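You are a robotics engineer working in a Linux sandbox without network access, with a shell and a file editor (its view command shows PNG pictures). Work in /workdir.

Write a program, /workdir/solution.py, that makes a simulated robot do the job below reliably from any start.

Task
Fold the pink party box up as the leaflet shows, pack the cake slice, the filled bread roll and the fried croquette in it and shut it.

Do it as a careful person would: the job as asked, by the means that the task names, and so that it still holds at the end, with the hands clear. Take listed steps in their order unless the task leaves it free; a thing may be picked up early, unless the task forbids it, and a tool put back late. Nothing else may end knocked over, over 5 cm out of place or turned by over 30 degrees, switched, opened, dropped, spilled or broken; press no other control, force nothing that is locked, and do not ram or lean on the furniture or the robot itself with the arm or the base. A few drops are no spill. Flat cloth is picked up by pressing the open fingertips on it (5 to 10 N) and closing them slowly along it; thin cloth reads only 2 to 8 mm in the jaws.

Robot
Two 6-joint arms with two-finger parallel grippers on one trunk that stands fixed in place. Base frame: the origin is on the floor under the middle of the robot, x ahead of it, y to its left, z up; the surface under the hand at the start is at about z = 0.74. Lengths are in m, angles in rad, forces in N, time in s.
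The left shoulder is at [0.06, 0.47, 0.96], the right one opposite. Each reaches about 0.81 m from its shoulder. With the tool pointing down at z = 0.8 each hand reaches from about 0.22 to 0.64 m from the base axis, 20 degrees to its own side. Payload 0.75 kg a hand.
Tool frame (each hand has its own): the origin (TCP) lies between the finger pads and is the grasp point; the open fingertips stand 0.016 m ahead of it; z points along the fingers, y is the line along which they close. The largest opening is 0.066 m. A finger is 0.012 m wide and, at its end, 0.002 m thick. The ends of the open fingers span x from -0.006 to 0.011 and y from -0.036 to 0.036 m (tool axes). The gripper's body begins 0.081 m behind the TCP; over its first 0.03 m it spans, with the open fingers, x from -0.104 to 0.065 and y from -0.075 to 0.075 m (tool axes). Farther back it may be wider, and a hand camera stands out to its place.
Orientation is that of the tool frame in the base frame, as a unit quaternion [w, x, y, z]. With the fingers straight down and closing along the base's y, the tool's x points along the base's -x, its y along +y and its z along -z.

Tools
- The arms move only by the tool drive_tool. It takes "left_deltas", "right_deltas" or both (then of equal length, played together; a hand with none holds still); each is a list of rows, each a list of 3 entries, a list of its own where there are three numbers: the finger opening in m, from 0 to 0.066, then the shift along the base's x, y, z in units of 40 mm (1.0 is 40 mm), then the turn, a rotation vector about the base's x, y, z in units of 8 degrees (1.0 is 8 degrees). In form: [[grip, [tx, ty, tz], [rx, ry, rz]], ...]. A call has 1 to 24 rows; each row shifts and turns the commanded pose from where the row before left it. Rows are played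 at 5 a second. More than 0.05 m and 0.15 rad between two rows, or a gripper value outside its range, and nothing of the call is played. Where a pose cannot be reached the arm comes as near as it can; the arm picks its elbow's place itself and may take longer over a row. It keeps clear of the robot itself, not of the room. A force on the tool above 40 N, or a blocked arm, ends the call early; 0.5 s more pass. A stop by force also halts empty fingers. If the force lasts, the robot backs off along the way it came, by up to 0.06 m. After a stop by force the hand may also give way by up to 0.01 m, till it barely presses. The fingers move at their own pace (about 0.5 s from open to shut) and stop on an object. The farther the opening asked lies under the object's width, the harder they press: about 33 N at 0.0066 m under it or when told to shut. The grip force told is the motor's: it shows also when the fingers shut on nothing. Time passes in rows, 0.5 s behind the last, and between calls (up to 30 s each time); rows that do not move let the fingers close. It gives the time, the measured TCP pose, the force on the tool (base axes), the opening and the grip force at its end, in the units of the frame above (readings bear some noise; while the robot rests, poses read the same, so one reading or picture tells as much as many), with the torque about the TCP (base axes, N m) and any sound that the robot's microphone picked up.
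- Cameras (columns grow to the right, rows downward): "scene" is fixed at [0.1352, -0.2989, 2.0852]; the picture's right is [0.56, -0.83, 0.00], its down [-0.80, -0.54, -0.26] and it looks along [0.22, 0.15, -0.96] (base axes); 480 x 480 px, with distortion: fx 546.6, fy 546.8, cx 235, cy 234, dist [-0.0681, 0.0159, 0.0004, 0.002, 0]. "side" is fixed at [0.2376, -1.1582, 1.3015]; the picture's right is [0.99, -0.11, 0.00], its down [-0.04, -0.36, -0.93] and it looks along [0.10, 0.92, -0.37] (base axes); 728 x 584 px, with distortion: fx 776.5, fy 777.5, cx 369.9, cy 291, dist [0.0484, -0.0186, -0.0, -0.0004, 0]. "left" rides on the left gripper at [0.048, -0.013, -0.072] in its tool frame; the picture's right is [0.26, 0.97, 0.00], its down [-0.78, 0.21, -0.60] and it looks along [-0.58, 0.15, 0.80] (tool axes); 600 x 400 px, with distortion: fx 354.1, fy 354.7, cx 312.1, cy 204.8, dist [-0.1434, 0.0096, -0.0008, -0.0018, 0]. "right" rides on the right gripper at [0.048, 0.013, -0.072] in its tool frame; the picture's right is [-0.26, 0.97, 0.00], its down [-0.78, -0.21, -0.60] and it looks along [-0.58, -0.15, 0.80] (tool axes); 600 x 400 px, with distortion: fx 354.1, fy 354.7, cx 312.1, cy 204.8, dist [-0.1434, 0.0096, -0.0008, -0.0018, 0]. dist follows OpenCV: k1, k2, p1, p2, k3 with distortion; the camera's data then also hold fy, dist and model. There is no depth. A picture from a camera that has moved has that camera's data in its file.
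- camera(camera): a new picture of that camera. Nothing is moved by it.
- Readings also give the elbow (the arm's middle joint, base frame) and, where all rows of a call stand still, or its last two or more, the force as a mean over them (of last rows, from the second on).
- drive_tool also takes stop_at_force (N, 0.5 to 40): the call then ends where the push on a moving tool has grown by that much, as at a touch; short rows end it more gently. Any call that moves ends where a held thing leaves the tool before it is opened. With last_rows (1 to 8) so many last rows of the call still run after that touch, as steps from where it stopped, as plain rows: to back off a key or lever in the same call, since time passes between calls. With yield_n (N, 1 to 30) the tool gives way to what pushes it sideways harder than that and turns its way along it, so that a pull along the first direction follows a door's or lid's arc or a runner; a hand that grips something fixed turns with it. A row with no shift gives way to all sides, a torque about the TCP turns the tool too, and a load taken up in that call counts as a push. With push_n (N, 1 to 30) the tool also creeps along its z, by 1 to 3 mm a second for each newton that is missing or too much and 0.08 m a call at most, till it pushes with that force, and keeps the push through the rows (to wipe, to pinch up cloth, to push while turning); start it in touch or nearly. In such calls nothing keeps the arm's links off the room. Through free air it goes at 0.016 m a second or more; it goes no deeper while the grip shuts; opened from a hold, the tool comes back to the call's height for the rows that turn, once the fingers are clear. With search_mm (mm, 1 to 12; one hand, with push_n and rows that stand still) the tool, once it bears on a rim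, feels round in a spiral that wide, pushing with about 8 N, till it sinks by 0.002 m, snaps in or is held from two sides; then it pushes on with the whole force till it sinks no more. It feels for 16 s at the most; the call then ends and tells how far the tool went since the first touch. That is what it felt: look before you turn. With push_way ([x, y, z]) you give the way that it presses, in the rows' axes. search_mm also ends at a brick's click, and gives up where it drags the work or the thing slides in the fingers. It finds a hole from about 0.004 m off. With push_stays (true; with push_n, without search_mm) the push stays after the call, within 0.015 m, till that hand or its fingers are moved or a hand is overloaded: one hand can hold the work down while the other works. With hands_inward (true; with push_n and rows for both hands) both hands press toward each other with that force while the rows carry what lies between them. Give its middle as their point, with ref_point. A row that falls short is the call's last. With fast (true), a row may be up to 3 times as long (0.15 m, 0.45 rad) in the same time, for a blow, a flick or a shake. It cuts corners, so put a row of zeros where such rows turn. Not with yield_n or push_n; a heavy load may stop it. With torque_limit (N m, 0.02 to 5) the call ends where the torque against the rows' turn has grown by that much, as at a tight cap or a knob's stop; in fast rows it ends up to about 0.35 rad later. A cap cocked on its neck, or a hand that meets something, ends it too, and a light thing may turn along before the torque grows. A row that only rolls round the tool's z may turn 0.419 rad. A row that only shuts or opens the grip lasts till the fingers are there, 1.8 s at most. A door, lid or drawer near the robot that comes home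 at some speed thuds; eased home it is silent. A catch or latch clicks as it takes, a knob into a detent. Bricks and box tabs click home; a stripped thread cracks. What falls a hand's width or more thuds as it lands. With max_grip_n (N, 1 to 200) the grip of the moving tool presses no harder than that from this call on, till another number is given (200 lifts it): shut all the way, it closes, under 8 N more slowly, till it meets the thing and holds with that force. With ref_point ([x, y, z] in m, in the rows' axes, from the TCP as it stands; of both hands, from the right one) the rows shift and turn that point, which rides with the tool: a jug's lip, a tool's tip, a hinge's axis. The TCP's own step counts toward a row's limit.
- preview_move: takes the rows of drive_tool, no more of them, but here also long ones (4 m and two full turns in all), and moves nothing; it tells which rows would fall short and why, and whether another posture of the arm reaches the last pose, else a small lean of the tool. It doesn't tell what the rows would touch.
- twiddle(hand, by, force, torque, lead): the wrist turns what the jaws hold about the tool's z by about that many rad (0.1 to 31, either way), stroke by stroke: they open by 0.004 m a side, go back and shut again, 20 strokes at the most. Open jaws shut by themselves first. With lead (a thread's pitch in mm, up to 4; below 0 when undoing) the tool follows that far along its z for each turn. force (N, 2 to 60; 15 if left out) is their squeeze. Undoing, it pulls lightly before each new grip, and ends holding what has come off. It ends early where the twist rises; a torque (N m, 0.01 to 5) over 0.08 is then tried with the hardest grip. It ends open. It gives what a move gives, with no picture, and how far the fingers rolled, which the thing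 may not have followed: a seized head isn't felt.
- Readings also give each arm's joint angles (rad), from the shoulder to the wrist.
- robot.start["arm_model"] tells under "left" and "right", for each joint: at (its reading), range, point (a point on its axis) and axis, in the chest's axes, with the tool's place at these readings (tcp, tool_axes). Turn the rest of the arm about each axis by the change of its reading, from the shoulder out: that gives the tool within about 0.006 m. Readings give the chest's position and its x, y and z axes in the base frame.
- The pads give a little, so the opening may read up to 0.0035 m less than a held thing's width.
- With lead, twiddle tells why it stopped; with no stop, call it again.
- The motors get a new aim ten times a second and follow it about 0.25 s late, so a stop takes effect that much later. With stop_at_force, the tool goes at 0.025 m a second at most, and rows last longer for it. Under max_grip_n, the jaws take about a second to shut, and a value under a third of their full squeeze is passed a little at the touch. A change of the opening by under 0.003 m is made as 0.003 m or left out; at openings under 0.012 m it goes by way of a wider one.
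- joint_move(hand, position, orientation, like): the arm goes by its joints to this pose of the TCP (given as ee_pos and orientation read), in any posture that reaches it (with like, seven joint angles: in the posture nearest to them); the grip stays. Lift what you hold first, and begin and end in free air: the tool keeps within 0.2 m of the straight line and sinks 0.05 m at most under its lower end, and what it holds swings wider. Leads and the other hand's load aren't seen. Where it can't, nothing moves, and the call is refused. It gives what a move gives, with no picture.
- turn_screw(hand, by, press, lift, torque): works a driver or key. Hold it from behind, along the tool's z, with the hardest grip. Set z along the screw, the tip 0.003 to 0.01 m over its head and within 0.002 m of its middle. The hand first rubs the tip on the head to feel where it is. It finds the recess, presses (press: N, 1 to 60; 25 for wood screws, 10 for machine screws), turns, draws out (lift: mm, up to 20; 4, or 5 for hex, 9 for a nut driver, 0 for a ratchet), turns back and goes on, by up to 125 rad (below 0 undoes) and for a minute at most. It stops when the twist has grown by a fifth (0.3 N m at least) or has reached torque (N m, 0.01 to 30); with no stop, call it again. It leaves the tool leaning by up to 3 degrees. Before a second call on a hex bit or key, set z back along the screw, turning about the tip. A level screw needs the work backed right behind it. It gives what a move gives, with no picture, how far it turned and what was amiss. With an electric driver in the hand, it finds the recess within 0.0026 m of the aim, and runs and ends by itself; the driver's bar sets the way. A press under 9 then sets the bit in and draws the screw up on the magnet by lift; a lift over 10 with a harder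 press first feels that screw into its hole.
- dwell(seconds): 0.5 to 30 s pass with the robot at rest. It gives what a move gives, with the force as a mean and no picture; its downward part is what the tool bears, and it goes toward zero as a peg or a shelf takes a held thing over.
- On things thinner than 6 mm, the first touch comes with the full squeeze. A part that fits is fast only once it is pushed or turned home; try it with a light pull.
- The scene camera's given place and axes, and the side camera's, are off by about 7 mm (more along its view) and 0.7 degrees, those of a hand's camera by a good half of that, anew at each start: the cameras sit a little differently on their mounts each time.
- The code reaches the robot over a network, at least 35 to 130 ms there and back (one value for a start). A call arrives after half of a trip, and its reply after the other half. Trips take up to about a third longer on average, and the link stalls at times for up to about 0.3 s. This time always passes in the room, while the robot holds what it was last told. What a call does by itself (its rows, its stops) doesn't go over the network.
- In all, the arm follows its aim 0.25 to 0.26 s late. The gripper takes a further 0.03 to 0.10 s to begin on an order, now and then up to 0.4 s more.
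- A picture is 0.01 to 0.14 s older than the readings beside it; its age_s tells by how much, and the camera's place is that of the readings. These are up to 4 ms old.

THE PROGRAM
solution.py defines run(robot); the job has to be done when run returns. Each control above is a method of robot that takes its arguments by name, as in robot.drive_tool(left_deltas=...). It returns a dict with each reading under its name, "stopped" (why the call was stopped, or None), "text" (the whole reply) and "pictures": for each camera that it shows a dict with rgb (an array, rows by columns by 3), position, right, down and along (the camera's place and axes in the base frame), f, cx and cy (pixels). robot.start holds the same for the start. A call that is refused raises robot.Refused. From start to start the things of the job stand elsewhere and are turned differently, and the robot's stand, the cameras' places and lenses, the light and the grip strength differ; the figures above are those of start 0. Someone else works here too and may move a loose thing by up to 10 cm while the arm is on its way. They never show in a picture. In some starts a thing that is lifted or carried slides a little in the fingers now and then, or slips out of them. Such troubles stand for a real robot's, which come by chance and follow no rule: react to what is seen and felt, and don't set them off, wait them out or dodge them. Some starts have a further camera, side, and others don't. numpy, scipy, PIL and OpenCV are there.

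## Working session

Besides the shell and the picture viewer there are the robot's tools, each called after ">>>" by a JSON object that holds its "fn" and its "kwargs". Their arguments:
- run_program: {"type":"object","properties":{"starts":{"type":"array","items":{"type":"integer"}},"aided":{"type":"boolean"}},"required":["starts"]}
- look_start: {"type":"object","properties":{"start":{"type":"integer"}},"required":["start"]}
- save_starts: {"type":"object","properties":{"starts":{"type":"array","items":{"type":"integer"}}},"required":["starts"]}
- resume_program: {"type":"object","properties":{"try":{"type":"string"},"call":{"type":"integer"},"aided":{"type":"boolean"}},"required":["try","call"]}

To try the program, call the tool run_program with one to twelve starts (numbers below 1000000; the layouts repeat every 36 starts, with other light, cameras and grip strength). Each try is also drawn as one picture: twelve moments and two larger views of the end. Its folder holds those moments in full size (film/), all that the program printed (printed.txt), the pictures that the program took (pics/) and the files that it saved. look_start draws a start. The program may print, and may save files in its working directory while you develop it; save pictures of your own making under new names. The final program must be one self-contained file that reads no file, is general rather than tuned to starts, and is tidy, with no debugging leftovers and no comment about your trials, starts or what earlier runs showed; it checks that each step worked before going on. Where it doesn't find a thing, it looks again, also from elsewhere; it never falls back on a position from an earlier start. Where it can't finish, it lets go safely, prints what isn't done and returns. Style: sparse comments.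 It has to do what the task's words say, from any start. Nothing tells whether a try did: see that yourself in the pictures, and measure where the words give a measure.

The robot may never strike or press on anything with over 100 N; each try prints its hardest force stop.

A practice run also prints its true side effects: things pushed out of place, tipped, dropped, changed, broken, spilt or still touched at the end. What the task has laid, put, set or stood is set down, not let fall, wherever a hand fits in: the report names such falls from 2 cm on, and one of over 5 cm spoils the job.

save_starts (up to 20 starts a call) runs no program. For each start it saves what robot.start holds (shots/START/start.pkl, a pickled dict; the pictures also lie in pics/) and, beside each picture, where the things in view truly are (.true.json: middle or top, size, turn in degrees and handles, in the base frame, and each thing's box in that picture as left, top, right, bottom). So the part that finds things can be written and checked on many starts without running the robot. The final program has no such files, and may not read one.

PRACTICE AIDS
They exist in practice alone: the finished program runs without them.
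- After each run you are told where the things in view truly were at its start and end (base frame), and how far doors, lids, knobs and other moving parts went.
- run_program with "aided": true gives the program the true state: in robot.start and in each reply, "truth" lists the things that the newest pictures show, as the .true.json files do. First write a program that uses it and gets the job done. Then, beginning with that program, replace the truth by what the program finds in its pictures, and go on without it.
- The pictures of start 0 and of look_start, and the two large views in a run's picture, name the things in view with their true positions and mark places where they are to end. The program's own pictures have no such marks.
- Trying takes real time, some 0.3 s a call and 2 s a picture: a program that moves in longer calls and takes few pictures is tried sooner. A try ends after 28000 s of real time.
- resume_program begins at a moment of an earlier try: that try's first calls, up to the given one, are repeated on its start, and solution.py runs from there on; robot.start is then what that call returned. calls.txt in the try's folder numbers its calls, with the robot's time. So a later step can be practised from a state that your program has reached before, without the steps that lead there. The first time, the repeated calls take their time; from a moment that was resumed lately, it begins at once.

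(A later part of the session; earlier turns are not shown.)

```bash
cd /workdir && cat dev/base.py
```

```text
class Bench(Motion):
    """Keeps track of the box and the foods, and moves them about the table."""
    SPOTS = {'base': [(0, 15), (0, -30)], 'back': [(0, 90)], 'lid': [(0, 165), (0, 230)], 'front': [(0, -100)],
             'inner': [(0, -165)], ('side', 1): [(105, 0)], ('side', -1): [(-105, 0)]}

    def __init__(self, robot, start):
        super().__init__(robot, start)
        self.estimate, self.table, self.white, self.seen = Estimate(), None, {}, {}
        self.outcomes, self.attempt, self.locked = [{}], 0, False

    @property
    def box(self):
        return self.estimate.box

    @property
    def angles(self):
        return self.estimate.angles

    @property
    def foods(self):
        """Where they were last seen; those in the box go with it."""
        return {kind: food.carried(box, self.box) if food.inside(box) else food for kind, (food, box) in self.seen.items()}

    def raised(self):
        return [name for name, (R, _) in panel_frames(self.angles).items() if R[2, 2] < 0.99]

    def things(self, box, but=()):
        """Points on the raised panels and on the foods, were the box in that pose."""
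        now = self.box
        foods = [now.carried(box, f.points) if f.inside(now) else f.points for f in self.foods.values() if f.kind not in but]
        return np.vstack([panel_points(box, self.angles, [name for name in self.raised() if name not in but]), *foods])

    def move(self, goals):
        top = max(panel_points(self.box, {**self.angles, **angles}, PANELS)[:, 2].max() for angles in self.outcomes)
        self.travel(goals, max(top - TABLE + 28, 90))

    def parked(self, arm, y=480):
        return np.array([300, y * arm.side, TABLE + 200]), down(X), OPEN

    def picture(self, arm=None):
        name = arm.name if arm else 'scene'
        picture = self.estimate.place(Picture(self.robot.camera(camera=name)['pictures'][name], arm))
        if name not in self.white:
            self.white[name] = picture.table_colour()
        picture.balance(self.white[name])
        return picture

    def explain(self, pictures, shift):
        """Fit the likeliest outcome of the last step to the pictures. Gives how many rim samples agree and how many don't."""
        fits = []
        for angles in self.outcomes:
            estimate = copy.deepcopy(self.estimate)
            estimate.loosen(Estimate.BOX, (shift, shift, shift / 3))
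            estimate.loosen(np.r_[Estimate.OFFSET['left'], Estimate.OFFSET['right']], 0.04 * D)
            estimate.loosen(Estimate.FOLDS, np.where(np.abs(estimate.x[Estimate.FOLDS]) > 5, shift / 5, 0))
            estimate.fold(angles)
            agree, differ = np.sum([estimate.fit(picture) for picture in pictures], 0)
            fits.append((agree / 15 - differ - 12 * bool(fits), agree, differ, estimate))
        _, agree, differ, estimate = max(fits, key=lambda fit: fit[0])
        self.fits = fits  #DEV
        if agree > 3 * differ:
            self.estimate, self.outcomes = estimate, [{}]
            for arm in self.arms:
                arm.correct(estimate.x[Estimate.OFFSET[arm.name]])
        return agree, differ

    def views(self, arm, target, height):
        """The poses from which the arm's camera sees the target between the fingers."""
        options = []
        for bulk in range(0, 360, 30):
            for way, deg in [(0, 0)] + [(way, deg) for way in range(0, 360, 45) for deg in (17, 34)]:
                R = lean(heading(way), deg) @ down(heading(bulk))
                ray = R @ SIGHT
                p = target + ray * (height - 88 * R[2, 2]) / ray[2] - R @ (45, 0, -88)
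                if p[0] > 270 and p[1] * arm.side > -200:
                    options.append(Option(arm, [(p, R, OPEN)], bulk=heading(bulk)).rate(self.table, [np.zeros((0, 3))]))
        return [o for o in options if o.margin > 14]

    def lookout(self, arm, target):
        wanted = target + (-70, 190 * arm.side, 0)
        options = [o for o in self.views(arm, target, 220) if (o.p - target)[1] * arm.side > 130]
        if not options:
            return self.parked(arm)
        return min(options, key=lambda o: np.linalg.norm((o.p - wanted)[:2]) - 150 * o.bulk @ heading(-30 * arm.side)).poses[0]

    def find_box(self, picture, yaws):
        score, *pose = self.estimate.search(picture, yaws)
        if score > 0.4:
            self.estimate.put(Estimate.BOX, pose, (12, 12, 3))
            self.estimate.fit(picture)
        return score > 0.4

    def inspect(self, shift=5):
        """Look the box over with all cameras, and search for it if it isn't as expected."""
        self.let_go()
        expected = copy.deepcopy(self.estimate)
        for attempt in range(4):
            self.move({arm: self.lookout(arm, self.box(0, 40)) for arm in self.arms})
            pictures = [self.picture(), self.picture(self.left), self.picture(self.right)]
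            worked, (agree, differ) = self.outcomes[0], self.explain(pictures, shift)
            if agree > 3 * differ:
                for name in LEAVES:
                    if name in worked:
                        self.estimate.measure(pictures, name)
                return
            if attempt in (1, 2):
                self.move({arm: self.parked(arm, 400 + 60 * attempt) for arm in self.arms})
                pictures = [self.picture()]
            self.estimate = copy.deepcopy(expected)
            if attempt < 3:
                self.find_box(pictures[0], self.box.yaw + (np.arange(-45, 46, 3) if attempt < 2 else np.arange(0, 360, 4)))
        raise Trouble('the box is not found')

    def confirm(self, planned, *arms):
        """Check from where the hands are that the box still lies as planned, and refine its pose."""
        agree, differ = self.explain([self.picture(arm) for arm in arms], 4)
        if agree <= 3 * differ + 20:
            agree, differ = self.explain([self.picture()], 4)
        if 0 < differ >= agree / 3 or not self.box.near(planned, 14, 5):
            raise Trouble('the box has moved')

    def calibrate(self):
        """Look at the blank in postures far apart until the cameras' places on the hands are known."""
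        for arm, other in (self.arms, self.arms[::-1]):
            options = self.views(arm, self.box(0, 30), 110)
            joints, taken = np.array([arm.kin.inverse(o.p, o.R) * [1, 1, 1, 1, 1, 0.4] for o in options]), []
            mount = Estimate.CAMERA[arm.name][:3]
            while len(taken) < min(len(options) / 3, 7) and self.estimate.P.diagonal()[mount].max() > 1.2:
                known = joints[taken] if taken else joints.mean(0)
                taken.append(np.linalg.norm(joints[:, None] - known, axis=2).min(1).argmax())
                self.move({arm: options[taken[-1]].poses[0], other: self.parked(other)})
                self.explain([self.picture(arm)], 0)

    def survey(self):
        """Find the blank, the table and the foods, and calibrate the arms and cameras on the blank."""
        self.estimate, self.table = Estimate(), None
        for y in (480, 600, 330):
            self.move({arm: self.parked(arm, y) for arm in self.arms})
            picture = self.picture()
            if self.find_box(picture, range(-180, 180, 4)):
                break
        else:
            raise Trouble('the blank is not found')
        self.table = Table(picture, self.estimate.silhouette(picture, self.estimate.x)[0])
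        self.inspect(0)
        self.calibrate()
        self.move({arm: self.parked(arm) for arm in self.arms})
        agree, differ = self.explain([self.picture()], 0)
        if agree <= 8 * differ:
            raise Trouble('the blank has moved')
        self.table = Table(picture, self.estimate.silhouette(picture, self.estimate.x)[0])
        self.table.widen(self.picture(self.right))
        self.find_foods()

    def find_foods(self):
        found, spots = {}, [(x, y) for y in (-250, -80, -380) for x in (350, 520)]
        for spot in [None, *spots]:
            if spot:
                options = self.views(self.right, np.r_[spot, TABLE], 200)
                self.move({self.left: self.parked(self.left), self.right: max(options, key=lambda o: -o.R[2, 2]).poses[0]})
            else:
                self.move({arm: self.parked(arm, 560) for arm in self.arms})
            for picture in [self.picture()] + ([self.picture(self.right)] if spot else []):
                found = {**{f.kind: f for f in find_foods(picture, self.table)}, **found}
            if len(found.keys() | {f.kind for f in self.foods.values() if f.inside(self.box)}) == len(Food.SIZES):
                self.seen.update({kind: (food, self.box) for kind, food in found.items()})
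                return
        raise Trouble('not found: ' + ', '.join(kind for kind in Food.SIZES if kind not in found))

    def approach(self, options, planned):
        """Bring the hands to just over their first poses, checking on the way that the box is still there."""
        height = max(max(o.p[2] for o in options) - TABLE + 30, self.things(planned)[:, 2].max(initial=0) - TABLE + 28, 90)
        goals = {o.arm: (o.arm.above(o.p, o.R, height), o.R, o.grip) for o in options}
        self.move({arm: goals.get(arm) or self.parked(arm) for arm in self.arms})
        self.confirm(planned, *goals)
        self.go({o.arm: [at(planned.carried(self.box, o.p) + Z * 15)] for o in options}, step=25)
        for o in options:
            o.arm.learn(12)

    def press(self, spots, force):
        self.go({arm: [at(p + Z * 5, step=6), at(p - Z, push=-Z * 3, step=3)] for arm, p in spots.items()})
        if any(arm.tip[2] > p[2] + 7 for arm, p in spots.items()):
            raise Trouble('something is in the way of the fingers')
        self.go({arm: [at(arm.tip, push=-Z * force)] for arm in spots})

    def footing(self, box):
        """The margin that the box leaves to the table's edge, the leaflet and the foods beside it."""
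        points = panel_points(box, self.angles, PANELS)
        beside = [f.gap(points) - 8 for f in self.foods.values() if not f.inside(self.box)]
        return min(box(*MIDDLE)[0] - self.table.near - 22, self.table.room(points), *beside)

    def draggers(self, box, goal):
        """Rated ways for a hand to press on the flat card and go along with it to that pose."""
        half, options = box.towards(goal, 0.5), []
        things = [self.things(box), self.things(goal)]
        spots = [(*spot, 3) for name, spots in self.SPOTS.items() if name not in self.raised() for spot in spots]
        for arm, spot, deg, bulk in product(self.arms, spots, (6, 20, 34), (0, 70, -70)):
            way = home(arm, half(*spot))
            R = lean(heading(way), deg) @ down(-heading(way + bulk))
            poses = [(b(*spot), b.R @ half.R.T @ R, 0) for b in (box, goal)]
            cost = deg / 10 + abs(bulk) / 30 + np.linalg.norm(spot - MIDDLE) / 60
            inset = min(p[0] for p, _, _ in poses) - self.table.near
            options.append(Option(arm, poses, cost, spot=np.array(spot), margin=inset, shared=1, graze=9))
        return [o.rate(self.table, things) for o in options]

    def pinches(self, *boxes):
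        """Ways to take an upright side between the pads, with the box in each of these poses."""
        sides, height = [s for s in (1, -1) if self.angles['side', s] > 70], 44 if self.locked else 32
        return [Option(arm, [(box(s * 84, y, height), lean(box.y, tilt) @ down(box.y * bulk), 48) for box in boxes],
                       abs(y) / 10 + abs(tilt) / 10, side=s)
                for s, arm, y, tilt, bulk in product(sides, self.arms, (0, -20, 20), range(-36, 37, 12), (-1, 1))]

    def pinch(self, option, planned):
        """Take a side; this also stands it upright, while the box slides to suit the fingers."""
        self.go({option.arm: [at(planned.carried(self.box, option.p) - self.box.x * 2.5 * option.side, step=8)]})
        self.shut(option.arm, 20)
        if not 0.7 < option.arm.width < 7:
            raise Trouble('the side is not held')
        self.estimate.fold({('side', option.side): 90}, 2)

    def pull(self, option, goal):
        box, arm = self.box, option.arm
        self.approach([option], box)
        self.pinch(option, box)
        start, p, R = self.box, arm.tip, arm.R
        self.estimate.put(Estimate.BOX, np.r_[goal.c[:2], goal.yaw], (8, 8, 3))
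        self.go({arm: [at(start.carried(b, p), b.R @ start.R.T @ R) for b in (start.towards(goal, 0.5), goal)]}, step=12)

    def slide(self, hands, goal):
        box = self.box
        self.approach(hands, box)
        path = [self.box.towards(goal, t) for t in np.linspace(0, 1, 5)]
        self.press({o.arm: path[0](*o.spot) for o in hands}, 7)
        self.estimate.put(Estimate.BOX, np.r_[goal.c[:2], goal.yaw], (12, 12, 4 if len(hands) == 2 else 10))
        ways = {o.arm: [at(np.r_[b(*o.spot)[:2], o.arm.tip[2]], b.R @ box.R.T @ o.R, step=10,
                           push=5 * unit(b(*o.spot) - a(*o.spot) + 1e-6) - Z * 7) for a, b in zip(path, path[1:])]
                for o in hands}
        self.go({o.arm: ways[o.arm] + [at(push=-Z * 7), at(), at(goal(*o.spot) + Z * 20, step=10)] for o in hands})

    def mover(self, box, goal, least=0):
        """A way to move the box between these poses: by a side, or flat under the fingertips (of both hands, to turn it)."""
        def apart(a, b):
            return (a.arm is self.left and np.linalg.norm(a.spot - b.spot) >= 135
                    and min((p[0] - q[0])[1] for p, q in zip(a.poses, b.poses)) > 90)

        for o in ranked(o.rate(self.table, [self.things(box), self.things(goal)]) for o in self.pinches(box, goal))[:1]:
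            if o.margin > least + 3:
                self.note('drag', goal, o.margin, [o])  #DEV
                return partial(self.pull, o, goal)
        options = self.draggers(box, goal)
        margin, *hands = choose(options, options, apart, lambda o: o)
        if margin > least:
            self.note('drag', goal, margin, hands)  #DEV
            return partial(self.slide, hands, goal)
        for o in ranked(options) if goal.yaw == box.yaw else ():
            if np.linalg.norm(o.spot - MIDDLE) < 120 and o.margin > least:
                self.note('drag', goal, o.margin, [o])  #DEV
                return partial(self.slide, [o], goal)

    def clearance(self, box, goal):
        """How far the card stays from the leaflet and from the robot's column on its way between these poses."""
        points = np.vstack([panel_points(box.towards(goal, t), self.angles, PANELS) for t in (0.3, 0.6, 1)])
        return min(self.table.room(points), np.hypot(*points.T[:2]).min() - COLUMN)

    def turning_place(self, spin):
        """Where there is both room and reach to turn the box by that much."""
        turns = [[centred(np.array([x, y, TABLE]), self.box.yaw + a) for a in (0, spin)]
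                 for x in range(400, 299, -10) for y in range(60, 161, 20)]
        turns.sort(key=lambda t: np.linalg.norm(t[0](*MIDDLE)[:2] - (400, 80)) / 10 - min(self.clearance(*t), 10))
        return next((t for t in turns[:20] if self.mover(*t)), turns[0])

    def drag(self, goal):
        """Move the box towards that pose; a wide turn is made in parts."""
        box = self.box
        spin = wrap(goal.yaw - box.yaw)
        if abs(spin) > 55:
            start, end = self.turning_place(45 * np.sign(spin))
            goal = end if box.near(start, 45, 1) else start
        elif self.clearance(box, goal) < -8:
            goal = centred(goal(*MIDDLE), box.yaw)
        half, level = box.towards(goal, 0.5), centred(goal(*MIDDLE), box.yaw)
        for part, least in [(goal, 0), (half, 0)] + [(level, 0)] * (not box.near(level, 15, 1)) + [(half, -8)]:
            move = self.mover(box, part, least)
            if move:
                move()
                return self.inspect(0)
        raise Trouble('the box is out of reach')

    def plan(self, box, step, least):
        """step(box) gives the worker's and the holder's options, the worked panels, and angles that these pass through."""
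        if self.footing(box) <= least:
            return -np.inf, None, None
        workers, holders, worked, states = step(box)
        riders = [name for name in states[-1] if name not in worked]
        things, now = self.things(box, worked + riders), panel_points(box, self.angles, worked + riders)
        last = np.vstack([things, panel_points(box, {**self.angles, **states[-1]}, riders)])
        swept = np.vstack([things] + [panel_points(box, {**self.angles, **angles}, worked + riders) for angles in states])
        margin, worker, holder = choose([o.rate(self.table, [things, things, last], now, least) for o in workers], holders,
                                        lambda a, b: a.line == b.line, lambda o: o.rate(self.table, [swept], now, least), least)
        return min(margin, self.footing(box)), worker, holder

    def best_pose(self, step, usual):
        """The pose nearest to the usual one that leaves a step a good margin, or else the best one; and that margin."""
        best, goal = -15, usual
        changes = np.mgrid[-60:61:20, -40:41:40, -10:11:10].reshape(3, -1).T
        changes = sorted(changes, key=lambda d: np.linalg.norm(d * (1, 1, 3)))
        for scale, enough in ((1, 10), (0.4, 5)):
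            x, y, yaw = *goal.c[:2], goal.yaw
            for change in changes:
                if best >= enough:
                    break
                pose = Pose(*((x, y, yaw) + change * scale))
                margin = self.plan(pose, step, best + 1)[0]
                if margin > best + 1:
                    best, goal = margin, pose
        self.note('goal', goal, best, [])  #DEV
        return goal, best

    def arrange(self, step, usual):
        """Drag the box to where a step can be done, at or near its usual pose; gives the hands' options there."""
        goal, wanted = None, 4
        for _ in range(14):
            margin, *hands = self.plan(self.box, step, wanted) if self.box.near(usual, 110, 19) else [-np.inf]
            if margin > wanted:
                self.note('plan', self.box, margin, hands)  #DEV
                return hands
            if goal:
                wanted -= 2 * (self.box.near(goal, 20, 8) and wanted > -6)
                self.drag(goal)
            else:
                goal, best = self.best_pose(step, usual)
                if best < -8:
                    break
                wanted = min(wanted, best - 3)
        raise Trouble('no place is found for the next step')

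    def engage(self, step, usual, force=20):
        """Hold the box down with one hand and bring the other to its place; gives that one's option."""
        worker, holder = self.arrange(step, usual)
        planned = self.box
        self.approach([worker, holder], planned)
        if holder.grip:
            self.pinch(holder, planned)
        else:
            self.press({holder.arm: planned.carried(self.box, holder.p)}, force)
        self.confirm(planned, worker.arm)
        return worker

    def grasps(self, food, askew):
        """Ways to take a food: the fingertips' place, the hand's orientation, the width between the pads and a cost."""
        ways = {'cake slice': [(90, 42, 0), (0, 54, 6)], 'croquette': [(90, 24, 0), (60, 30, 8), (120, 30, 8), (0, 58, 14)],
                'bread roll': [(a, 51, 0) for a in range(0, 180, 30)]}[food.kind]
        for angle, width, cost in ways:
            for flip in (0, 180) if askew or not cost else ():
                closing = rot(Z, angle + flip) @ food.axis
                for tilt in (0, 12, -12, 24, -24, 33, -33, 40, -40):
                    R = rot(closing, tilt) @ frame(-Z, closing)
                    p = food.centre + Z * food.height / 2 + R[:, 2] * (food.height / 4 - 3 * sin(abs(tilt))) / cos(tilt)
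                    yield p, R, width, cost + abs(tilt) / 8 + max(15 + 20 * R[2] @ SIGHT, 0)

    def transfers(self, food, places, height, askew):
        """Rated ways to take the food to one of these places: a Food, the floor's height, the hand's lean and a cost."""
        things, options = self.things(self.box, [food.kind]), []
        for (p, R, width, cost), (place, floor, tilt, extra) in product(self.grasps(food, askew), places):
            spin = tilt @ frame(Z, place.axis) @ frame(Z, R[:, 0] * [1, 1, 0] if food.kind == 'bread roll' else food.axis).T
            p1, angle = place.centre + spin @ (p - food.centre) + Z * floor, rotvec(spin)
            span = max(np.ptp(food.points @ R[:, 1]), width)
            poses = [(p, R, min(span + 22, OPEN)), ((p + p1) / 2 + Z * height, turn(angle / 2) @ R, width),
                     (p1, spin @ R, min(span + 7, OPEN))]
            option = Option(self.right, poses, cost + extra + np.linalg.norm(angle), width=width, height=height, up=tilt[:, 2],
                            margin=min(jaw_gap(things, *pose) for pose in poses[::2]))
            option.place = place  #DEV
            options.append(option.rate(self.table, [things], least=-2))
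        return ranked(options)

    def spot(self, kind, near):
        """Look for a food near that point with the right hand's camera."""
        found = [f for f in find_foods(self.picture(self.right), self.table, near[:2], (70, 70), 1) if f.kind == kind]
        if not found:
            raise Trouble(f'the {kind} is not where it should be')
        self.seen[kind] = min(found, key=lambda f: np.linalg.norm(f.centre - near)), self.box

    def sight(self, kind, transfers):
        """Hover over a food until the way chosen to move it still suits what the hand's camera shows."""
        planned = None
        for _ in range(4):
            ways = transfers(self.foods[kind])
            if not ways:
                raise Trouble(f'no way is found to move the {kind}')
            for o in ways if planned else ():
                if o.merit > ways[0].merit - 8 and np.linalg.norm(o.p - planned.p) < 25 and np.trace(o.R @ planned.R.T) > 2.8:
                    return o
            planned = ways[0]
            self.move({self.right: (planned.p + planned.R @ (12, 0, -75), planned.R, OPEN),
                       self.left: self.lookout(self.left, self.box(0, 60))})
            self.spot(kind, planned.p)
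        raise Trouble(f'the {kind} keeps moving')

    def carry(self, kind, transfers, before_placing=lambda p: p):
        """Take a food to another place with the right hand, or put it back if that can't be done."""
        arm, o = self.right, self.sight(kind, transfers)
        self.note('carry', o.place, o.margin, [o])  #DEV
        (p, R, grip), _, (p1, R1, grip1) = o.poses
        self.go({arm: [at(p - R[:, 2] * 33, R)]}, step=20, free=True)
        centre = self.foods[kind].centre
        self.spot(kind, p)
        if np.linalg.norm(self.foods[kind].centre - centre) > 4 + self.attempt:
            raise Trouble(f'the {kind} has moved')
        self.go({arm: [at(p - R[:, 2] * 25, grip=grip), at(p, step=8)]})
        self.shut(arm, 4)
        held, rise = arm.width, o.up * o.height / o.up[2]
        if not o.width - 14 < held < o.width + 2:
            raise Trouble(f'the {kind} is not held well')
        try:
            self.go({arm: [at(p + Z * o.height, step=12), at(p1 + rise + Z * 5, R1)]}, step=20, free=True)
            p1 = before_placing(p1)
            self.go({arm: [at(p1 + rise - o.up * 5, step=5)]}, free=True)
        except Trouble:
            if arm.width > held - 7:
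                self.go({arm: [at(p + Z * o.height, R, step=20), at(p + Z * 2, step=8)]})
            raise
        if arm.width < held - 7:
            raise Trouble(f'the {kind} has slipped')
        self.go({arm: [at(p1 + o.up * min(o.height - 6, 15), step=10), at(p1, step=4)]})
        self.open(arm, grip1)
        self.go({arm: [at(p1 + R1 @ (0, 0, -30), step=10), at(p1 + R1 @ (0, 0, -75) + Z * 10),
                       at(p1 + R1 @ (12, 0, -75) + Z * 10, grip=OPEN)]})
        self.spot(kind, p1)
```

```bash
cd /workdir && cat dev/dbg.py; cat dev/e16.py; cat ed.py; cat st.py; cat mont.py; ls runs | tail -30
```

```text
import pickle, base64, sys, zlib, time, traceback
np.set_printoptions(precision=1,suppress=True,linewidth=200)
NAMES={'front':'front wall','top':'wall top','inner':'inner wall','back':'back wall','lid':'lid','flap':'lid flap'}
for s_,n_ in((-1,'left'),(1,'right')):
    NAMES.update({('side',s_):n_+' side',('wing',s_):n_+' lid wing',('ear',s_,1):n_+' back ear',('ear',s_,-1):n_+' front ear'})
SHORT={k:''.join(w[0] for w in v.split()) if v!='lid' else 'lid' for k,v in NAMES.items()}
class Spy:
    def __init__(s,robot): s.robot=robot; s.n=0; s.T={}; s.cur={}; s.Refused=robot.Refused; s.last=None; s.side=False
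    def note(s,r):
        s.n+=1; s.cur={t['name'].replace('pink party box ','').replace('pink party ',''):t for t in r.get('truth',[])}; s.T.update(s.cur); s.last=r; return r
    def camera(s,**k): return s.note(s.robot.camera(**k))
    def drive_tool(s,**k):
        try: r=s.note(s.robot.drive_tool(**k))
        except s.Refused: s.n+=1; raise
        extra=[l for l in r['text'].split('\n') if l and not l.startswith(('time','left_','right_','chest','left joints','right joints'))]
        extra=[l for l in extra if not l.startswith('stops so far')]
        if extra: print(f'#{s.n} !!',*extra)
        return r
class Dev(Job):
    shown={}; saved=[]
    def truth(s):
        T=s.robot.cur; o=''
        for k,n in NAMES.items():
            if n in T and abs(s.shown.get(n,0)-T[n]['now'])>=2: s.shown[n]=T[n]['now']; o+=f" {SHORT[k]}={T[n]['now']:.0f}"
        if 'box' in T:
            b=T['box']; t=f" box={b['centre'][0]*1000:.0f},{b['centre'][1]*1000:.0f},{b['yaw']:.0f}"+(f" t{b['tilt']}" if b['tilt'] else '')+(f" z{b['centre'][2]*1000-741:.0f}" if b['centre'][2]>0.7435 else '')
            if t!=s.shown.get('box'): o+=t; s.shown['box']=t
        return o
    def go(s,ways,**k):
        f=sys._getframe(1); name=f.f_code.co_name
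        goal={a:next((w[0] for w in way[::-1] if w[0] is not None),a.aim()[0]) for a,way in ways.items()}
        super().go(ways,**k)
        if name!='travel':
            print(f"  #{s.robot.n} {name}",*[f"{a.name[0]}:e={np.round(a.tip-goal[a]).astype(int)} F={np.round(s.robot.last[a.name+'_wrist_force']).astype(int)} g={a.width:.0f}" for a in ways],'|'+s.truth())
            if name in FILM and s.robot.side: s.robot.camera(camera='side')
    moves=[]
    def drive(s,rows,**k):
        super().drive(rows,**k); f=sys._getframe(1); L=f.f_locals
        if L['part'][-1]==len(L['rows'][L['a']])-1:
            for a in rows: s.moves.append(dict(n=s.robot.n,arm=a.name,by=sys._getframe(3).f_code.co_name,free=L['free'],hold=L['hold'],aim=a.aim_q.copy(),q=a.q.copy(),slack=a.slack.copy(),F=a.friction.copy(),push=a.push.copy(),bias=a.bias.copy(),last=np.array([r[1] for r in rows[a][-3:]])*40,J=a.kin.forward(a.q)[2]))
    def picture(s,arm=None):
        p=super().picture(arm); p.n=s.robot.n; return p
    def explain(s,pictures,shift):
        before=copy.deepcopy((s.estimate,s.outcomes)); r=super().explain(pictures,shift); T=s.robot.T; b=s.box
        s.saved.append(dict(before=before,shift=shift,pics=[(p.n,p.name,getattr(p,'q',None)) for p in pictures],T=copy.deepcopy(T),white=s.white,by=sys._getframe(1).f_code.co_name))
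        o=f"#{s.robot.n} {sys._getframe(1).f_code.co_name} "+' '.join(f'{a}/{d}' for _,a,d,_ in s.fits)+f" at {b.c[0]:.0f},{b.c[1]:.0f},{b.yaw:.0f}"
        if 'box' in T: o+=f" err {np.r_[b.c[:2]-np.array(T['box']['centre'][:2])*1000,wrap(b.yaw-T['box']['yaw'])]}"
        for k,v in s.angles.items():
            t=T.get(NAMES[k],{}).get('now')
            if k not in LEAVES and (any(k in x for x in before[1]) or t is not None and abs(t-v)>8): o+=f" {SHORT[k]}~{v:.0f}"+(f"({t:.0f})" if t is not None else '')
        print(o,'|'+s.truth()); return r
    def inspect(s,*a):
        Estimate.scores.clear(); super().inspect(*a); T=s.robot.T
        if Estimate.scores: print('  leaves',*[f"{SHORT[k]}={v[0]}({T.get(NAMES[k],{}).get('now',999):.0f})"+(f'?{v[1]}/{v[2]}' if v[1]<0.7 or v[1]-v[2]<0.2 else '') for k,v in Estimate.scores.items()])
    def calibrate(s):
        super().calibrate(); E=s.estimate
        print('cal',*[f'{n} mount {E.x[E.CAMERA[n]][:3]}+-{np.sqrt(E.P.diagonal()[E.CAMERA[n]][:3])} dq {E.x[E.OFFSET[n]]/D}' for n in E.OFFSET])
    def food(s,f):
        t=[v for n,v in s.robot.T.items() if f.kind in n]
        return f"{f.kind[:4]} {f.centre[:2].round()}"+(f" err {f.centre[:2]-np.array(t[0]['centre'][:2])*1000} {(np.arctan2(f.axis[1],f.axis[0])/D-t[0]['yaw']+90)%180-90:.0f} t{t[0]['tilt']}" if t else '')
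    def find_foods(s):
        super().find_foods(); print('table',s.table.near,s.table.right,'foods',*map(s.food,s.foods.values()))
    def carry(s,kind,*a):
        super().carry(kind,*a); print('carried',s.food(s.foods[kind]),'in box axes',((s.foods[kind].centre-s.box.c)@s.box.R)[:2])
    def spot(s,kind,near):
        old=s.foods[kind]; super().spot(kind,near)
        if sys._getframe(1).f_code.co_name=='carry' and s.right.tip[2]<TABLE+55: print('close',s.food(s.foods[kind]),'shift',(s.foods[kind].centre-old.centre)[:2],'z',s.right.R[:2,2].round(1))
    def note(s,what,pose,margin,hands):
        if what=='drag' and sys._getframe(2).f_code.co_name=='<genexpr>': return
        if what=='carry': print('grasp',s.food(s.foods[pose.kind]))
        print(what,np.round(np.r_[pose.c[:2],pose.yaw]) if isinstance(pose,Pose) else pose and pose.centre[:2].round(),f'm={margin:.0f}',
              *[f"{o.arm.name[0]}:{o.margin:.0f}({o.why}) c={o.cost:.0f} z={o.R[:2,2].round(1)} b={-o.R[:2,0].round(1)} {getattr(o,'spot',o.line)}" for o in hands if o])
def run(robot):
    spy=Spy(robot); first=0; real=sys.stdout; sys.stdout=open('log.txt','w')
    if STATE:
        d,first,spy.n,spy.T,spy.side=pickle.loads(zlib.decompress(base64.b64decode(STATE))); job=Dev.__new__(Dev); thaw(job,d); job.robot=spy
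    else:
        job=Dev(spy,robot.start); spy.side='side' in robot.start['pictures']
    steps=job.steps(); states={}
    try:
        for i in range(first,min(len(steps),LAST)):
            states[i]=(freeze(job),i,spy.n,copy.deepcopy(spy.T),spy.side); print(f'=== step {i} {steps[i][0]} from call {spy.n} cpu {time.process_time():.0f}')
            if not job.see_through(*steps[i][1:]): print('NOT DONE',steps[i][0]); break
        else:
            states[i+1]=(freeze(job),i+1,spy.n,copy.deepcopy(spy.T),spy.side); print('DONE at call',spy.n)
    except SystemExit: pass
    except Exception: traceback.print_exc(file=sys.stdout); print('CRASH')
    pickle.dump(states,open('state.pkl','wb')); pickle.dump(job.moves,open('moves.pkl','wb')); sys.stdout.close(); sys.stdout=real; step=''; L=open('log.txt').read().split('\n'); out=[]
    for l in L:
        if l.startswith('==='): step=l.split()[2]
        elif l.startswith(('trying','while','NOT','DONE')): out.append(step+' '+l[:70])
        elif l=='CRASH': out+=L[L.index(l)-4:L.index(l)]
    print('\n'.join(out[:4]+out[4:][-4:]),'cpu',round(time.process_time()))
    for r in job.saved: r['before']=(r['before'][0].x,r['before'][0].P,r['before'][1])
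    pickle.dump((job.saved,{k:robot.start[k] for k in robot.start if k not in('pictures',)}),open('looks.pkl','wb'))
def freeze(j):
    def d(o): return {k:v for k,v in o.__dict__.items() if k not in('kin','debug')}
    return copy.deepcopy(dict(job={k:v for k,v in j.__dict__.items() if k in('clicks','white','outcomes','locked')},arms=[(d(a),d(a.kin)) for a in j.arms],est=d(j.estimate),table=j.table and d(j.table),foods={k:d(f) for k,f in j.foods.items()}))
def thaw(j,s):
    def mk(c,d): o=c.__new__(c); o.__dict__.update(d); return o
    j.__dict__.update(s['job']); j.arms=j.left,j.right=[mk(Arm,dict({'holding':False},**a,kin=mk(Kinematics,k))) for a,k in s['arms']]
    j.estimate=mk(Estimate,s['est']); j.table=s['table'] and mk(Table,s['table']); j.attempt=0; j.locked=getattr(j,'locked',False)
    if hasattr(j.table,'leaflet'): f=j.table.leaflet[j.table.leaflet[:,0].argmin()]; j.table.faces=np.array([f[:2]]*3); j.table.bounds=np.full(3,24-f[2])
    j.seen={k:(mk(Food,f),j.box) for k,f in s['foods'].items()}

CUT=14
def go(s,ways,**k):
    f=sys._getframe(1)
    if f.f_code.co_name=='roll_front' and len(list(ways.values())[0])>10:
        (a,way),=ways.items()
        for i,w in enumerate([way[:CUT]]+[[x] for x in way[CUT:]]):
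            Job.go(s,{a:w}); w=w[-1]
            T=s.robot.cur; b=s.box
            print(i+CUT-1,'tip',((a.tip-b.c)@b.R).round(),'e',((a.tip-w[0])@b.R).round(),'g',round(a.width),'F',np.round(s.robot.last[a.name+'_wrist_force']),*[f"{SHORT[k]}={T[NAMES[k]]['now']:.1f}" for k in ('front','top','inner',('side',1),('side',-1),('ear',1,-1),('ear',-1,-1)) if NAMES[k] in T],T['box']['centre'],T['box']['yaw'])
            if i==0: s.robot.camera(camera='side'); s.robot.camera(camera='left'); s.robot.camera(camera='right')
        raise SystemExit
    Job.go(s,ways,**k)
Dev.go=go
Dev.drive=Job.drive
def sub(f,*pairs):
    f=f if '.' in f else f'dev/{f}.py'; s=open(f).read()
    for a,b in zip(pairs[::2],pairs[1::2]):
        assert s.count(a)==1,(f,a,s.count(a)); s=s.replace(a,b)
    open(f,'w').write(s)
# attempts per step
import sys,glob,re
for pat in sys.argv[1:]:
  for d in sorted(glob.glob(f'runs/{pat}_start*')):
    try: L=open(d+'/log.txt').read().split('\n')
    except OSError: continue
    step=-1; n={}; dr={}; tr={}
    for l in L:
        if l.startswith('==='): step=int(l.split()[2])
        elif l.startswith('plan') and step not in (14,15,16) or l.startswith('carry'): n[step]=n.get(step,0)+1
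        elif l.startswith('drag'): dr[step]=dr.get(step,0)+1
        elif l.startswith('trying'): tr[step]=tr.get(step,0)+1
    print(d[5:],'DONE' if any(l.startswith('DONE') for l in L) else 'fail','tries',{k:v for k,v in n.items() if v>1},'drags',sum(dr.values()),{k:v for k,v in dr.items() if v>2},'troubles',tr)
import sys,glob,cv2,numpy as np,os
# usage: mont.py run cols scale name[:x0,y0,x1,y1] ...
run=sorted(glob.glob('runs/*'))[-1] if sys.argv[1]=='last' else (glob.glob(f'runs/{sys.argv[1]}_*') or glob.glob(f'runs/{sys.argv[1]}'))[0]
if os.path.exists("v/a.png"): os.remove("v/a.png")
cols=int(sys.argv[2]); W=int(sys.argv[3]); ims=[]
for a in sys.argv[4:]:
    n,_,c=a.partition(':')
    for f in sorted(glob.glob(f'{run}/pics/{n}.png') or glob.glob(f'{run}/{n}.png')):
        im=cv2.imread(f)
        if c: x0,y0,x1,y1=map(int,c.split(',')); im=im[y0:y1,x0:x1]
        im=cv2.resize(im,(W,int(W*im.shape[0]/im.shape[1])),interpolation=cv2.INTER_CUBIC if W>im.shape[1] else cv2.INTER_AREA)
        cv2.putText(im,os.path.basename(f)[:-4],(4,16),0,0.55,(0,255,255),2); ims.append(im)
rows=[]
for i in range(0,len(ims),cols):
    r=ims[i:i+cols]; H=max(x.shape[0] for x in r)
    r=[np.pad(x,((0,H-x.shape[0]),(0,0),(0,0))) for x in r]+[np.zeros((H,W,3),np.uint8)]*(cols-len(r))
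    rows.append(np.hstack(r))
cv2.imwrite('v/a.png',np.vstack(rows))
077_start26
077_start28
078_start23
079_start23
080_start17
080_start18
080_start19
080_start2
080_start22
080_start30
080_start31
080_start32
081_start100
081_start101
081_start102
081_start103
081_start104
081_start105
081_start106
081_start107
081_start108
081_start109
081_start110
081_start111
082_start109
083_start109
084_start109
085_start109
086_start109
087_start109
```

```bash
cd /workdir && cat runs/087_start109/log.txt | cut -c1-200; echo; sed -n '/=== step 9/,/=== step 10/p' runs/080_start30/log.txt | cut -c1-200
```

```text
=== step 9 lock the front wall from call 293 cpu 0
square [422.  24.   4.] m=18 l:18(things) c=2 z=[ 0.  -0.4] b=[ 0.1 -0.9] 0
#295 confirm 43/0 at 421,24,4 err [-5.6  0.6 -0.2] | fw=44 ls=90 lbe=96 lfe=88 rs=77 rbe=93 rfe=88 box=427,23,4
  #296 approach l:e=[1 0 5] F=[ 1 -1  2] g=48 |
  #297 pinch l:e=[1 0 2] F=[2 0 2] g=48 |
  #298 shut l:e=[-2  0 -2] F=[-4  4  4] g=2 | rs=89 box=425,22,4
  #299 open l:e=[-2  0 -2] F=[0 1 1] g=24 |
  #300 let_go l:e=[ 0  1 -2] F=[10 -7 -2] g=24 |
#304 inspect 620/2 at 419,24,4 err [-5.8  1.6 -0.1] |
plan [419.  24.   4.] m=8 r:21(things) c=2 z=[0.3 0. ] b=[-0.9 -0.1] 0 l:8(things) c=4 z=[ 0.  -0.6] b=[ 0.1 -0.8] 0
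#308 confirm 82/5 at 420,23,4 err [-5.4  1.1 -0. ] |
  #309 approach r:e=[2 0 0] F=[2 1 3] g=66 l:e=[-1  0  0] F=[0 1 2] g=48 |
  #310 pinch l:e=[ 1 -2  3] F=[2 0 3] g=48 |
  #311 shut l:e=[ 0 -2  2] F=[-1  2  5] g=2 |
#312 confirm 38/2 at 419,23,5 err [-5.8  1.1  0.5] |
  #313 roll_front r:e=[ 2 -2  0] F=[-5 -8  4] g=52 | fw=90 wt=97 iw=11 lfe=90 rfe=90 box=426,23,4
  #314 roll_front r:e=[4 2 9] F=[3 4 3] g=19 | iw=64 box=427,23,4
  #315 roll_front r:e=[3 5 9] F=[ 5  9 -1] g=32 | iw=53
  #316 shut r:e=[3 2 8] F=[0 1 0] g=20 | wt=93 iw=69 box=427,24,4
  #317 roll_front r:e=[3 2 9] F=[ -8 -11   8] g=20 | box=428,23,5
  #318 roll_front r:e=[3 2 8] F=[ -7 -10   7] g=22 | wt=88 iw=74
  #319 open r:e=[3 3 6] F=[-5 -7  4] g=31 | iw=68
  #320 roll_front r:e=[-2  3  4] F=[ 5 10 -4] g=31 | wt=90 iw=64 box=427,21,5
  #321 roll_front r:e=[-1  4  5] F=[ 5  9 -3] g=31 |
  #322 shut r:e=[0 1 4] F=[2 4 0] g=20 | iw=72 box=427,23,5
  #323 roll_front r:e=[1 1 5] F=[ -8 -10   5] g=20 | box=429,23,5
  #324 roll_front r:e=[2 2 5] F=[ -7 -11   4] g=22 | wt=85 iw=79
  #325 open r:e=[1 3 5] F=[-6 -8  3] g=30 | iw=70
  #326 roll_front r:e=[0 4 3] F=[ 5 10 -4] g=30 | wt=88 iw=68 box=428,22,5
  #327 roll_front r:e=[-1  5  4] F=[ 4  9 -4] g=33 | fw=88 wt=85 iw=65
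  #328 shut r:e=[0 2 3] F=[5 6 0] g=20 | iw=78 box=429,24,5
  #329 roll_front r:e=[1 1 5] F=[ -7 -11   4] g=19 | iw=80 box=430,24,5
  #330 roll_front r:e=[2 2 5] F=[ -7 -11   4] g=20 | fw=90 wt=81 iw=85
  #331 open r:e=[2 5 6] F=[-2 -3  2] g=30 | wt=85 iw=72 box=430,25,5
  #332 roll_front r:e=[-1  5  3] F=[ 3  7 -4] g=31 | fw=88 box=429,23,5
  #333 roll_front r:e=[-1  5  5] F=[ 4  9 -3] g=31 | wt=83 iw=69
  #334 shut r:e=[0 2 4] F=[5 8 0] g=18 | iw=83 box=430,25,5
  #335 roll_front r:e=[0 1 5] F=[ -8 -10   5] g=18 | wt=80 iw=87 box=430,24,5
  #336 roll_front r:e=[1 1 6] F=[ -7 -12   5] g=19 | fw=90 wt=78 iw=90
  #337 open r:e=[0 3 4] F=[-5 -8  2] g=30 | fw=88 iw=79 box=429,23,5
  #338 roll_front r:e=[-1  4  3] F=[ 5 10 -5] g=30 | wt=81 iw=75 box=428,22,5
  #339 roll_front r:e=[-1  4  4] F=[ 5  9 -5] g=33 | iw=72
  #340 shut r:e=[-1  1  4] F=[1 3 0] g=17 | iw=86 box=429,24,5
  #341 roll_front r:e=[1 1 5] F=[ -8 -11   5] g=17 | wt=76 iw=92 box=430,24,5
  #342 roll_front r:e=[2 1 5] F=[ -8 -12   6] g=17 | fw=90 box=431,25,5
  #343 open r:e=[2 3 4] F=[-5 -8  3] g=30 | iw=85
  #344 roll_front r:e=[-2  4  3] F=[ 5 10 -3] g=30 | fw=88 iw=79 box=428,22,6
  #345 roll_front r:e=[-1  4  3] F=[ 4  9 -3] g=33 | iw=76
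  #346 shut r:e=[0 1 3] F=[4 7 0] g=16 | iw=94 box=430,25,5
  #347 roll_front r:e=[1 0 3] F=[ -8 -11   5] g=15 | fw=90 wt=72 iw=99
  #348 roll_front r:e=[1 0 3] F=[ -9 -13   4] g=15 | iw=102
  #349 open r:e=[1 3 4] F=[-4 -7  4] g=30 | iw=90 box=431,26,5
  #350 roll_front r:e=[-1  4  1] F=[ 6 10 -4] g=30 | fw=88 iw=83 box=428,23,5
  #351 roll_front r:e=[0 4 3] F=[ 5  9 -3] g=33 | iw=81
  #352 shut r:e=[0 1 2] F=[ 2  3 -1] g=15 | iw=98 box=430,25,5
  #353 roll_front r:e=[ 0 -2  2] F=[ -6 -11   4] g=8 | wt=70 iw=110 box=430,26,4
  #354 roll_front r:e=[ 1 -2  2] F=[ -7 -12   4] g=10 | fw=90 wt=79 iw=101
  #355 open r:e=[2 0 3] F=[-5 -8  2] g=30 | box=430,26,5
  #356 roll_front r:e=[ 3 -1  2] F=[ 6  8 -4] g=30 |
  #357 roll_front r:e=[3 0 2] F=[ 4  8 -4] g=32 |
#358 !! heard: click, click
  #358 shut r:e=[ 2 -1  2] F=[ 4  6 -1] g=10 |
  #359 roll_front r:e=[ 2 -1  1] F=[ -8 -11   4] g=8 | box=430,26,4
  #360 roll_front r:e=[ 2 -1  1] F=[ -8 -11   3] g=9 |
  #361 open r:e=[ 3 -1  2] F=[-4 -8  3] g=30 | iw=98 box=430,26,5
  #362 roll_front r:e=[4 0 3] F=[ 7  8 -3] g=30 |
  #363 roll_front r:e=[2 1 2] F=[ 1  3 -3] g=30 |
  #364 roll_front r:e=[2 0 2] F=[-5 -7  1] g=0 |
  #365 roll_front r:e=[-4 -3 -2] F=[-5 -8 28] g=0 |
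  #366 roll_front r:e=[-2  2  1] F=[-1 -1 -3] g=0 | box=431,27,5
  #367 open l:e=[-1 -1  0] F=[-2  1  2] g=24 |
  #368 let_go l:e=[1 0 0] F=[ 8 -6 -3] g=24 |
#373 inspect 664/4 at 425,28,4 err [-6.   0.9 -0.7] fw~87(90) wt~91(81) iw~90(98) |
DONE at call 373

=== step 9 lock the front wall from call 265 cpu 190
square [418.  25.   4.] m=18 l:18(things) c=2 z=[ 0.  -0.4] b=[ 0.1 -0.9] 0
#267 confirm 39/0 at 418,25,4 err [-4.   1.9 -0.5] |
  #268 approach l:e=[3 2 4] F=[1 0 2] g=48 |
  #269 pinch l:e=[1 0 2] F=[0 0 2] g=48 |
  #270 shut l:e=[-1 -1  0] F=[-3  6  5] g=2 | rs=89 box=419,23,4
  #271 open l:e=[-1  0  0] F=[-3  3  0] g=24 | box=420,23,4
  #272 let_go l:e=[ 0 -1 -1] F=[10 -9 -2] g=24 |
#276 inspect 650/4 at 417,24,4 err [-3.4  0.7  0.1] |
plan [417.  24.   4.] m=8 r:18(things) c=2 z=[0.3 0. ] b=[-0.9 -0.1] 0 l:8(things) c=4 z=[ 0.  -0.6] b=[ 0.1 -0.8] 0
#280 confirm 97/0 at 416,23,4 err [-4.   0.5  0.3] |
  #281 approach r:e=[-1  0  0] F=[1 0 3] g=66 l:e=[ 1 -1  2] F=[ 2 -1  3] g=48 |
  #282 pinch l:e=[ 1 -1  2] F=[ 2 -1  2] g=48 |
  #283 shut l:e=[-1 -1  0] F=[-1  1  4] g=2 | box=417,22,4
#284 confirm 19/3 at 413,22,4 err [-3.9  0.3  0.4] |
#285 confirm 185/0 at 414,23,4 err [-3.3  1.2  0.1] |
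  #286 roll_front r:e=[ 7  4 12] F=[4 6 6] g=19 | fw=90 wt=97 iw=63 ls=90 lfe=90 rfe=90 box=419,25,3
  #287 roll_front r:e=[3 5 8] F=[ 5  8 -2] g=32 | iw=54 box=418,23,4
  #288 shut r:e=[3 2 7] F=[1 3 0] g=20 | wt=93 iw=69 box=419,24,4
  #289 roll_front r:e=[4 1 8] F=[ -7 -11   8] g=20 | box=419,23,5
  #290 roll_front r:e=[5 2 7] F=[ -7 -10   6] g=22 | wt=87 iw=76 box=420,23,5
  #291 open r:e=[ 4 -1  7] F=[0 1 0] g=30 | wt=71 iw=88 box=419,22,5
  #292 roll_front r:e=[2 2 2] F=[ 6  9 -4] g=30 | iw=86 box=419,21,5
  #293 roll_front r:e=[1 2 2] F=[ 4  8 -4] g=30 | box=418,21,5
  #294 shut r:e=[ 2 -1  1] F=[2 4 1] g=12 | iw=105 box=420,24,4
  #295 roll_front r:e=[ 3 -2  2] F=[ -6 -11   3] g=8 | wt=78 iw=103 rs=91 box=421,25,4 t1
#296 !! heard: click, click
  #296 roll_front r:e=[ 4 -3  1] F=[ -8 -13   3] g=9 | wt=80 iw=101 box=422,25,4
  #297 open r:e=[ 4 -3  1] F=[0 1 0] g=30 | box=419,22,4
  #298 roll_front r:e=[ 3 -1  0] F=[ 4  8 -4] g=30 |
  #299 roll_front r:e=[3 0 1] F=[-3 -8  1] g=0 |
  #300 roll_front r:e=[-2 -3  0] F=[-3 -6 27] g=0 | wt=90 iw=90
  #301 roll_front r:e=[0 0 0] F=[ 0  0 -3] g=0 |
  #302 open l:e=[-1  0 -2] F=[ 3 -2  0] g=24 |
  #303 let_go l:e=[ 0 -1  0] F=[ 7 -6 -3] g=24 |
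#308 inspect 675/3 at 415,23,4 err [-3.5  1.4  0.3] fw~87(90) wt~91(90) iw~90(89) |
=== step 10 fold a wing of the lid from call 308 cpu 193
```

```bash
cd /workdir && cat dev/model.py; for d in runs/080_start* runs/07[4-9]_start*; do n=$(sed -n '/=== step 9/,/=== step 10/p' $d/log.txt 2>/dev/null| grep -c ' shut '); echo -n "$(basename $d):$n "; done
```

```text
def mirrored(half):
    return half + [(-x, y) for x, y in half[::-1]]


def blank_panels():
    """name: (parent, a point of the crease, the way away from it, outline), in the flat blank's axes."""
    panels = {
        'base': (None, None, None, mirrored([(81.5, -66.6), (81.5, 66.7)])),
        'front': ('base', (0, -66.6), (0, -1), mirrored([(80.5, -124.5), (80.5, -66.6)])),
        'top': ('front', (0, -124.5), (0, -1), mirrored([(79.5, -131.5), (79.5, -124.5)])),
        'inner': ('top', (0, -131.5), (0, -1),
                  mirrored([(28, -188), (29, -190.5), (63, -190.5), (64, -188), (78, -188), (79, -131.5)])),
        'back': ('base', (0, 66.7), (0, 1), mirrored([(80.5, 66.7), (80.5, 124.6)])),
        'lid': ('back', (0, 124.6), (0, 1), mirrored([(77.2, 124.6), (77.2, 247.1)])),
        'flap': ('lid', (0, 247.1), (0, 1), mirrored([(72, 247.1), (59, 296.7)]))}
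    for s in (-1, 1):
        def side(points, e=1):
            return [(s * x, e * y) for x, y in points]
        panels['side', s] = ('base', (s * 81.5, 0), (s, 0), side([(81.5, -63.2), (139.7, -63.2), (139.7, 63.2), (81.5, 63.2)]))
        panels['wing', s] = ('lid', (s * 77.2, 0), (s, 0),
                             side([(77.2, 128), (96, 138), (111, 151), (122, 166), (127, 183), (127, 219), (77.2, 240)]))
        for e in (-1, 1):
            panels['ear', s, e] = (('side', s), (0, e * 63.2), (0, e),
                                   side([(83.5, 63.2), (139.7, 63.2), (139.7, 104), (129, 122.2), (83.5, 122.2)], e))
    return panels


PANELS = blank_panels()
LEAVES = [name for name in PANELS if name == 'flap' or name[0] in ('side', 'ear', 'wing')]
MIDDLE = np.array([0, 54, 0])


def panel_frames(angles):
    """Each panel's turn and shift from the flat blank, at these fold angles."""
    frames = {}
    for name, (parent, point, out, _) in PANELS.items():
        if parent is None:
            frames[name] = np.eye(3), np.zeros(3)
            continue
        R0, t0 = frames[parent]
        R, c = rot((out[1], -out[0], 0), angles.get(name, 0)), np.r_[point, 1.5]
        frames[name] = R0 @ R, t0 + R0 @ (c - R @ c)
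    return frames


class Pose:
    """Where the blank lies; called with a point in the blank's axes, it gives that point in the base frame."""

    def __init__(self, x, y, yaw):
        self.c, self.yaw, self.R = np.array([x, y, TABLE]), yaw, rot(Z, yaw)
        self.x, self.y = self.R[:, 0], self.R[:, 1]

    def __call__(self, x, y, z=0):
        return self.c + self.R @ np.array([x, y, z], float)

    def carried(self, other, p):
        """Where a point that goes with the blank in this pose lies in the other."""
        return other.c + (p - self.c) @ self.R @ other.R.T

    def near(self, other, shift, turned):
        return np.linalg.norm(other.c - self.c) < shift and abs(wrap(other.yaw - self.yaw)) < turned

    def towards(self, other, share):
        return centred(self(*MIDDLE) * (1 - share) + other(*MIDDLE) * share, self.yaw + wrap(other.yaw - self.yaw) * share)


def centred(middle, yaw):
    return Pose(*(middle - rot(Z, yaw) @ MIDDLE)[:2], yaw)


def panel_points(box, angles, names):
    clouds = [np.zeros((0, 3))]
    for name, (R, t) in panel_frames(angles).items():
        if name in names:
            outline = np.array(PANELS[name][3])
            edge = np.vstack([np.linspace(a, b, int(np.linalg.norm(b - a) / 8) + 2)
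                              for a, b in zip(outline, np.roll(outline, 1, 0))])
            points = np.vstack([edge, (edge[::2] + outline.mean(0)) / 2])
            clouds.append((np.c_[points, np.full(len(points), 1.5)] @ R.T + t) @ box.R.T + box.c)
    return np.vstack(clouds)


def on_panel(box, name, angles, x, y, z=0):
    """A point of the flat blank, on the outside of the card unless z is given, at these fold angles."""
    R, t = panel_frames(angles)[name]
    return box(*(R @ (x, y, z) + t))
080_start17:4 080_start18:5 080_start19:5 080_start2:4 080_start22:4 080_start30:4 080_start31:5 080_start32:4 074_start9:0 075_start10:5 075_start11:6 075_start12:4 075_start14:5 075_start15:4 075_start16:4 075_start8:5 075_start9:4 076_start11:0 076_start17:0 076_start18:0 076_start19:0 077_start21:6 077_start22:0 077_start23:4 077_start24:5 077_start26:4 077_start28:4 078_start23:0 079_start23:4 
```

```bash
cd /workdir && for d in runs/080_start* runs/07[5-9]_start*; do l=$(sed -n '/=== step 9/,/=== step 10/p' $d/log.txt 2>/dev/null| grep 'wt~' | tail -1 | grep -o 'fw~.*' | cut -c1-50); [ -n "$l" ] && echo "$(basename $d): $l"; done; ls runs/081_start100 | head -20; ls runs/087_start109
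```

```text
080_start17: fw~88(90) wt~91(86) iw~90(93) |
080_start18: fw~87(90) wt~93(80) iw~93(99) |
080_start19: fw~88(90) wt~93(87) iw~93(93) |
080_start2: fw~87(90) wt~91(85) iw~90(94) |
080_start22: fw~88(90) wt~91(80) iw~90(99) |
080_start30: fw~87(90) wt~91(90) iw~90(89) |
080_start31: fw~88(90) wt~91(85) iw~90(95) |
080_start32: fw~88(90) wt~90(87) iw~89(92) |
075_start10: fw~89(90) wt~89(93) iw~88(86) |
075_start11: fw~87(90) wt~91(94) iw~90(85) |
075_start12: fw~87(90) wt~91(84) iw~90(95) |
075_start14: fw~87(90) wt~93(84) iw~95(96) |
075_start15: fw~90(90) wt~91(80) iw~90(99) |
075_start16: fw~87(90) wt~91(80) iw~90(99) |
075_start8: fw~89(90) wt~89(81) iw~89(98) |
075_start9: fw~87(90) wt~91(94) iw~90(86) |
077_start21: fw~89(90) wt~91(79) iw~89(100) |
077_start23: fw~87(90) wt~93(94) iw~93(85) |
077_start24: fw~88(90) wt~91(81) iw~90(98) |
077_start26: fw~89(90) wt~90(85) iw~90(94) |
077_start28: fw~88(90) wt~90(94) iw~90(85) |
079_start23: fw~87(90) wt~93(80) iw~93(99) |
calls.txt
film
film.png
pics
printed.txt
solution.py
calls.txt
film
film.png
log.txt
looks.pkl
moves.pkl
pics
printed.txt
solution.py
state.pkl
```

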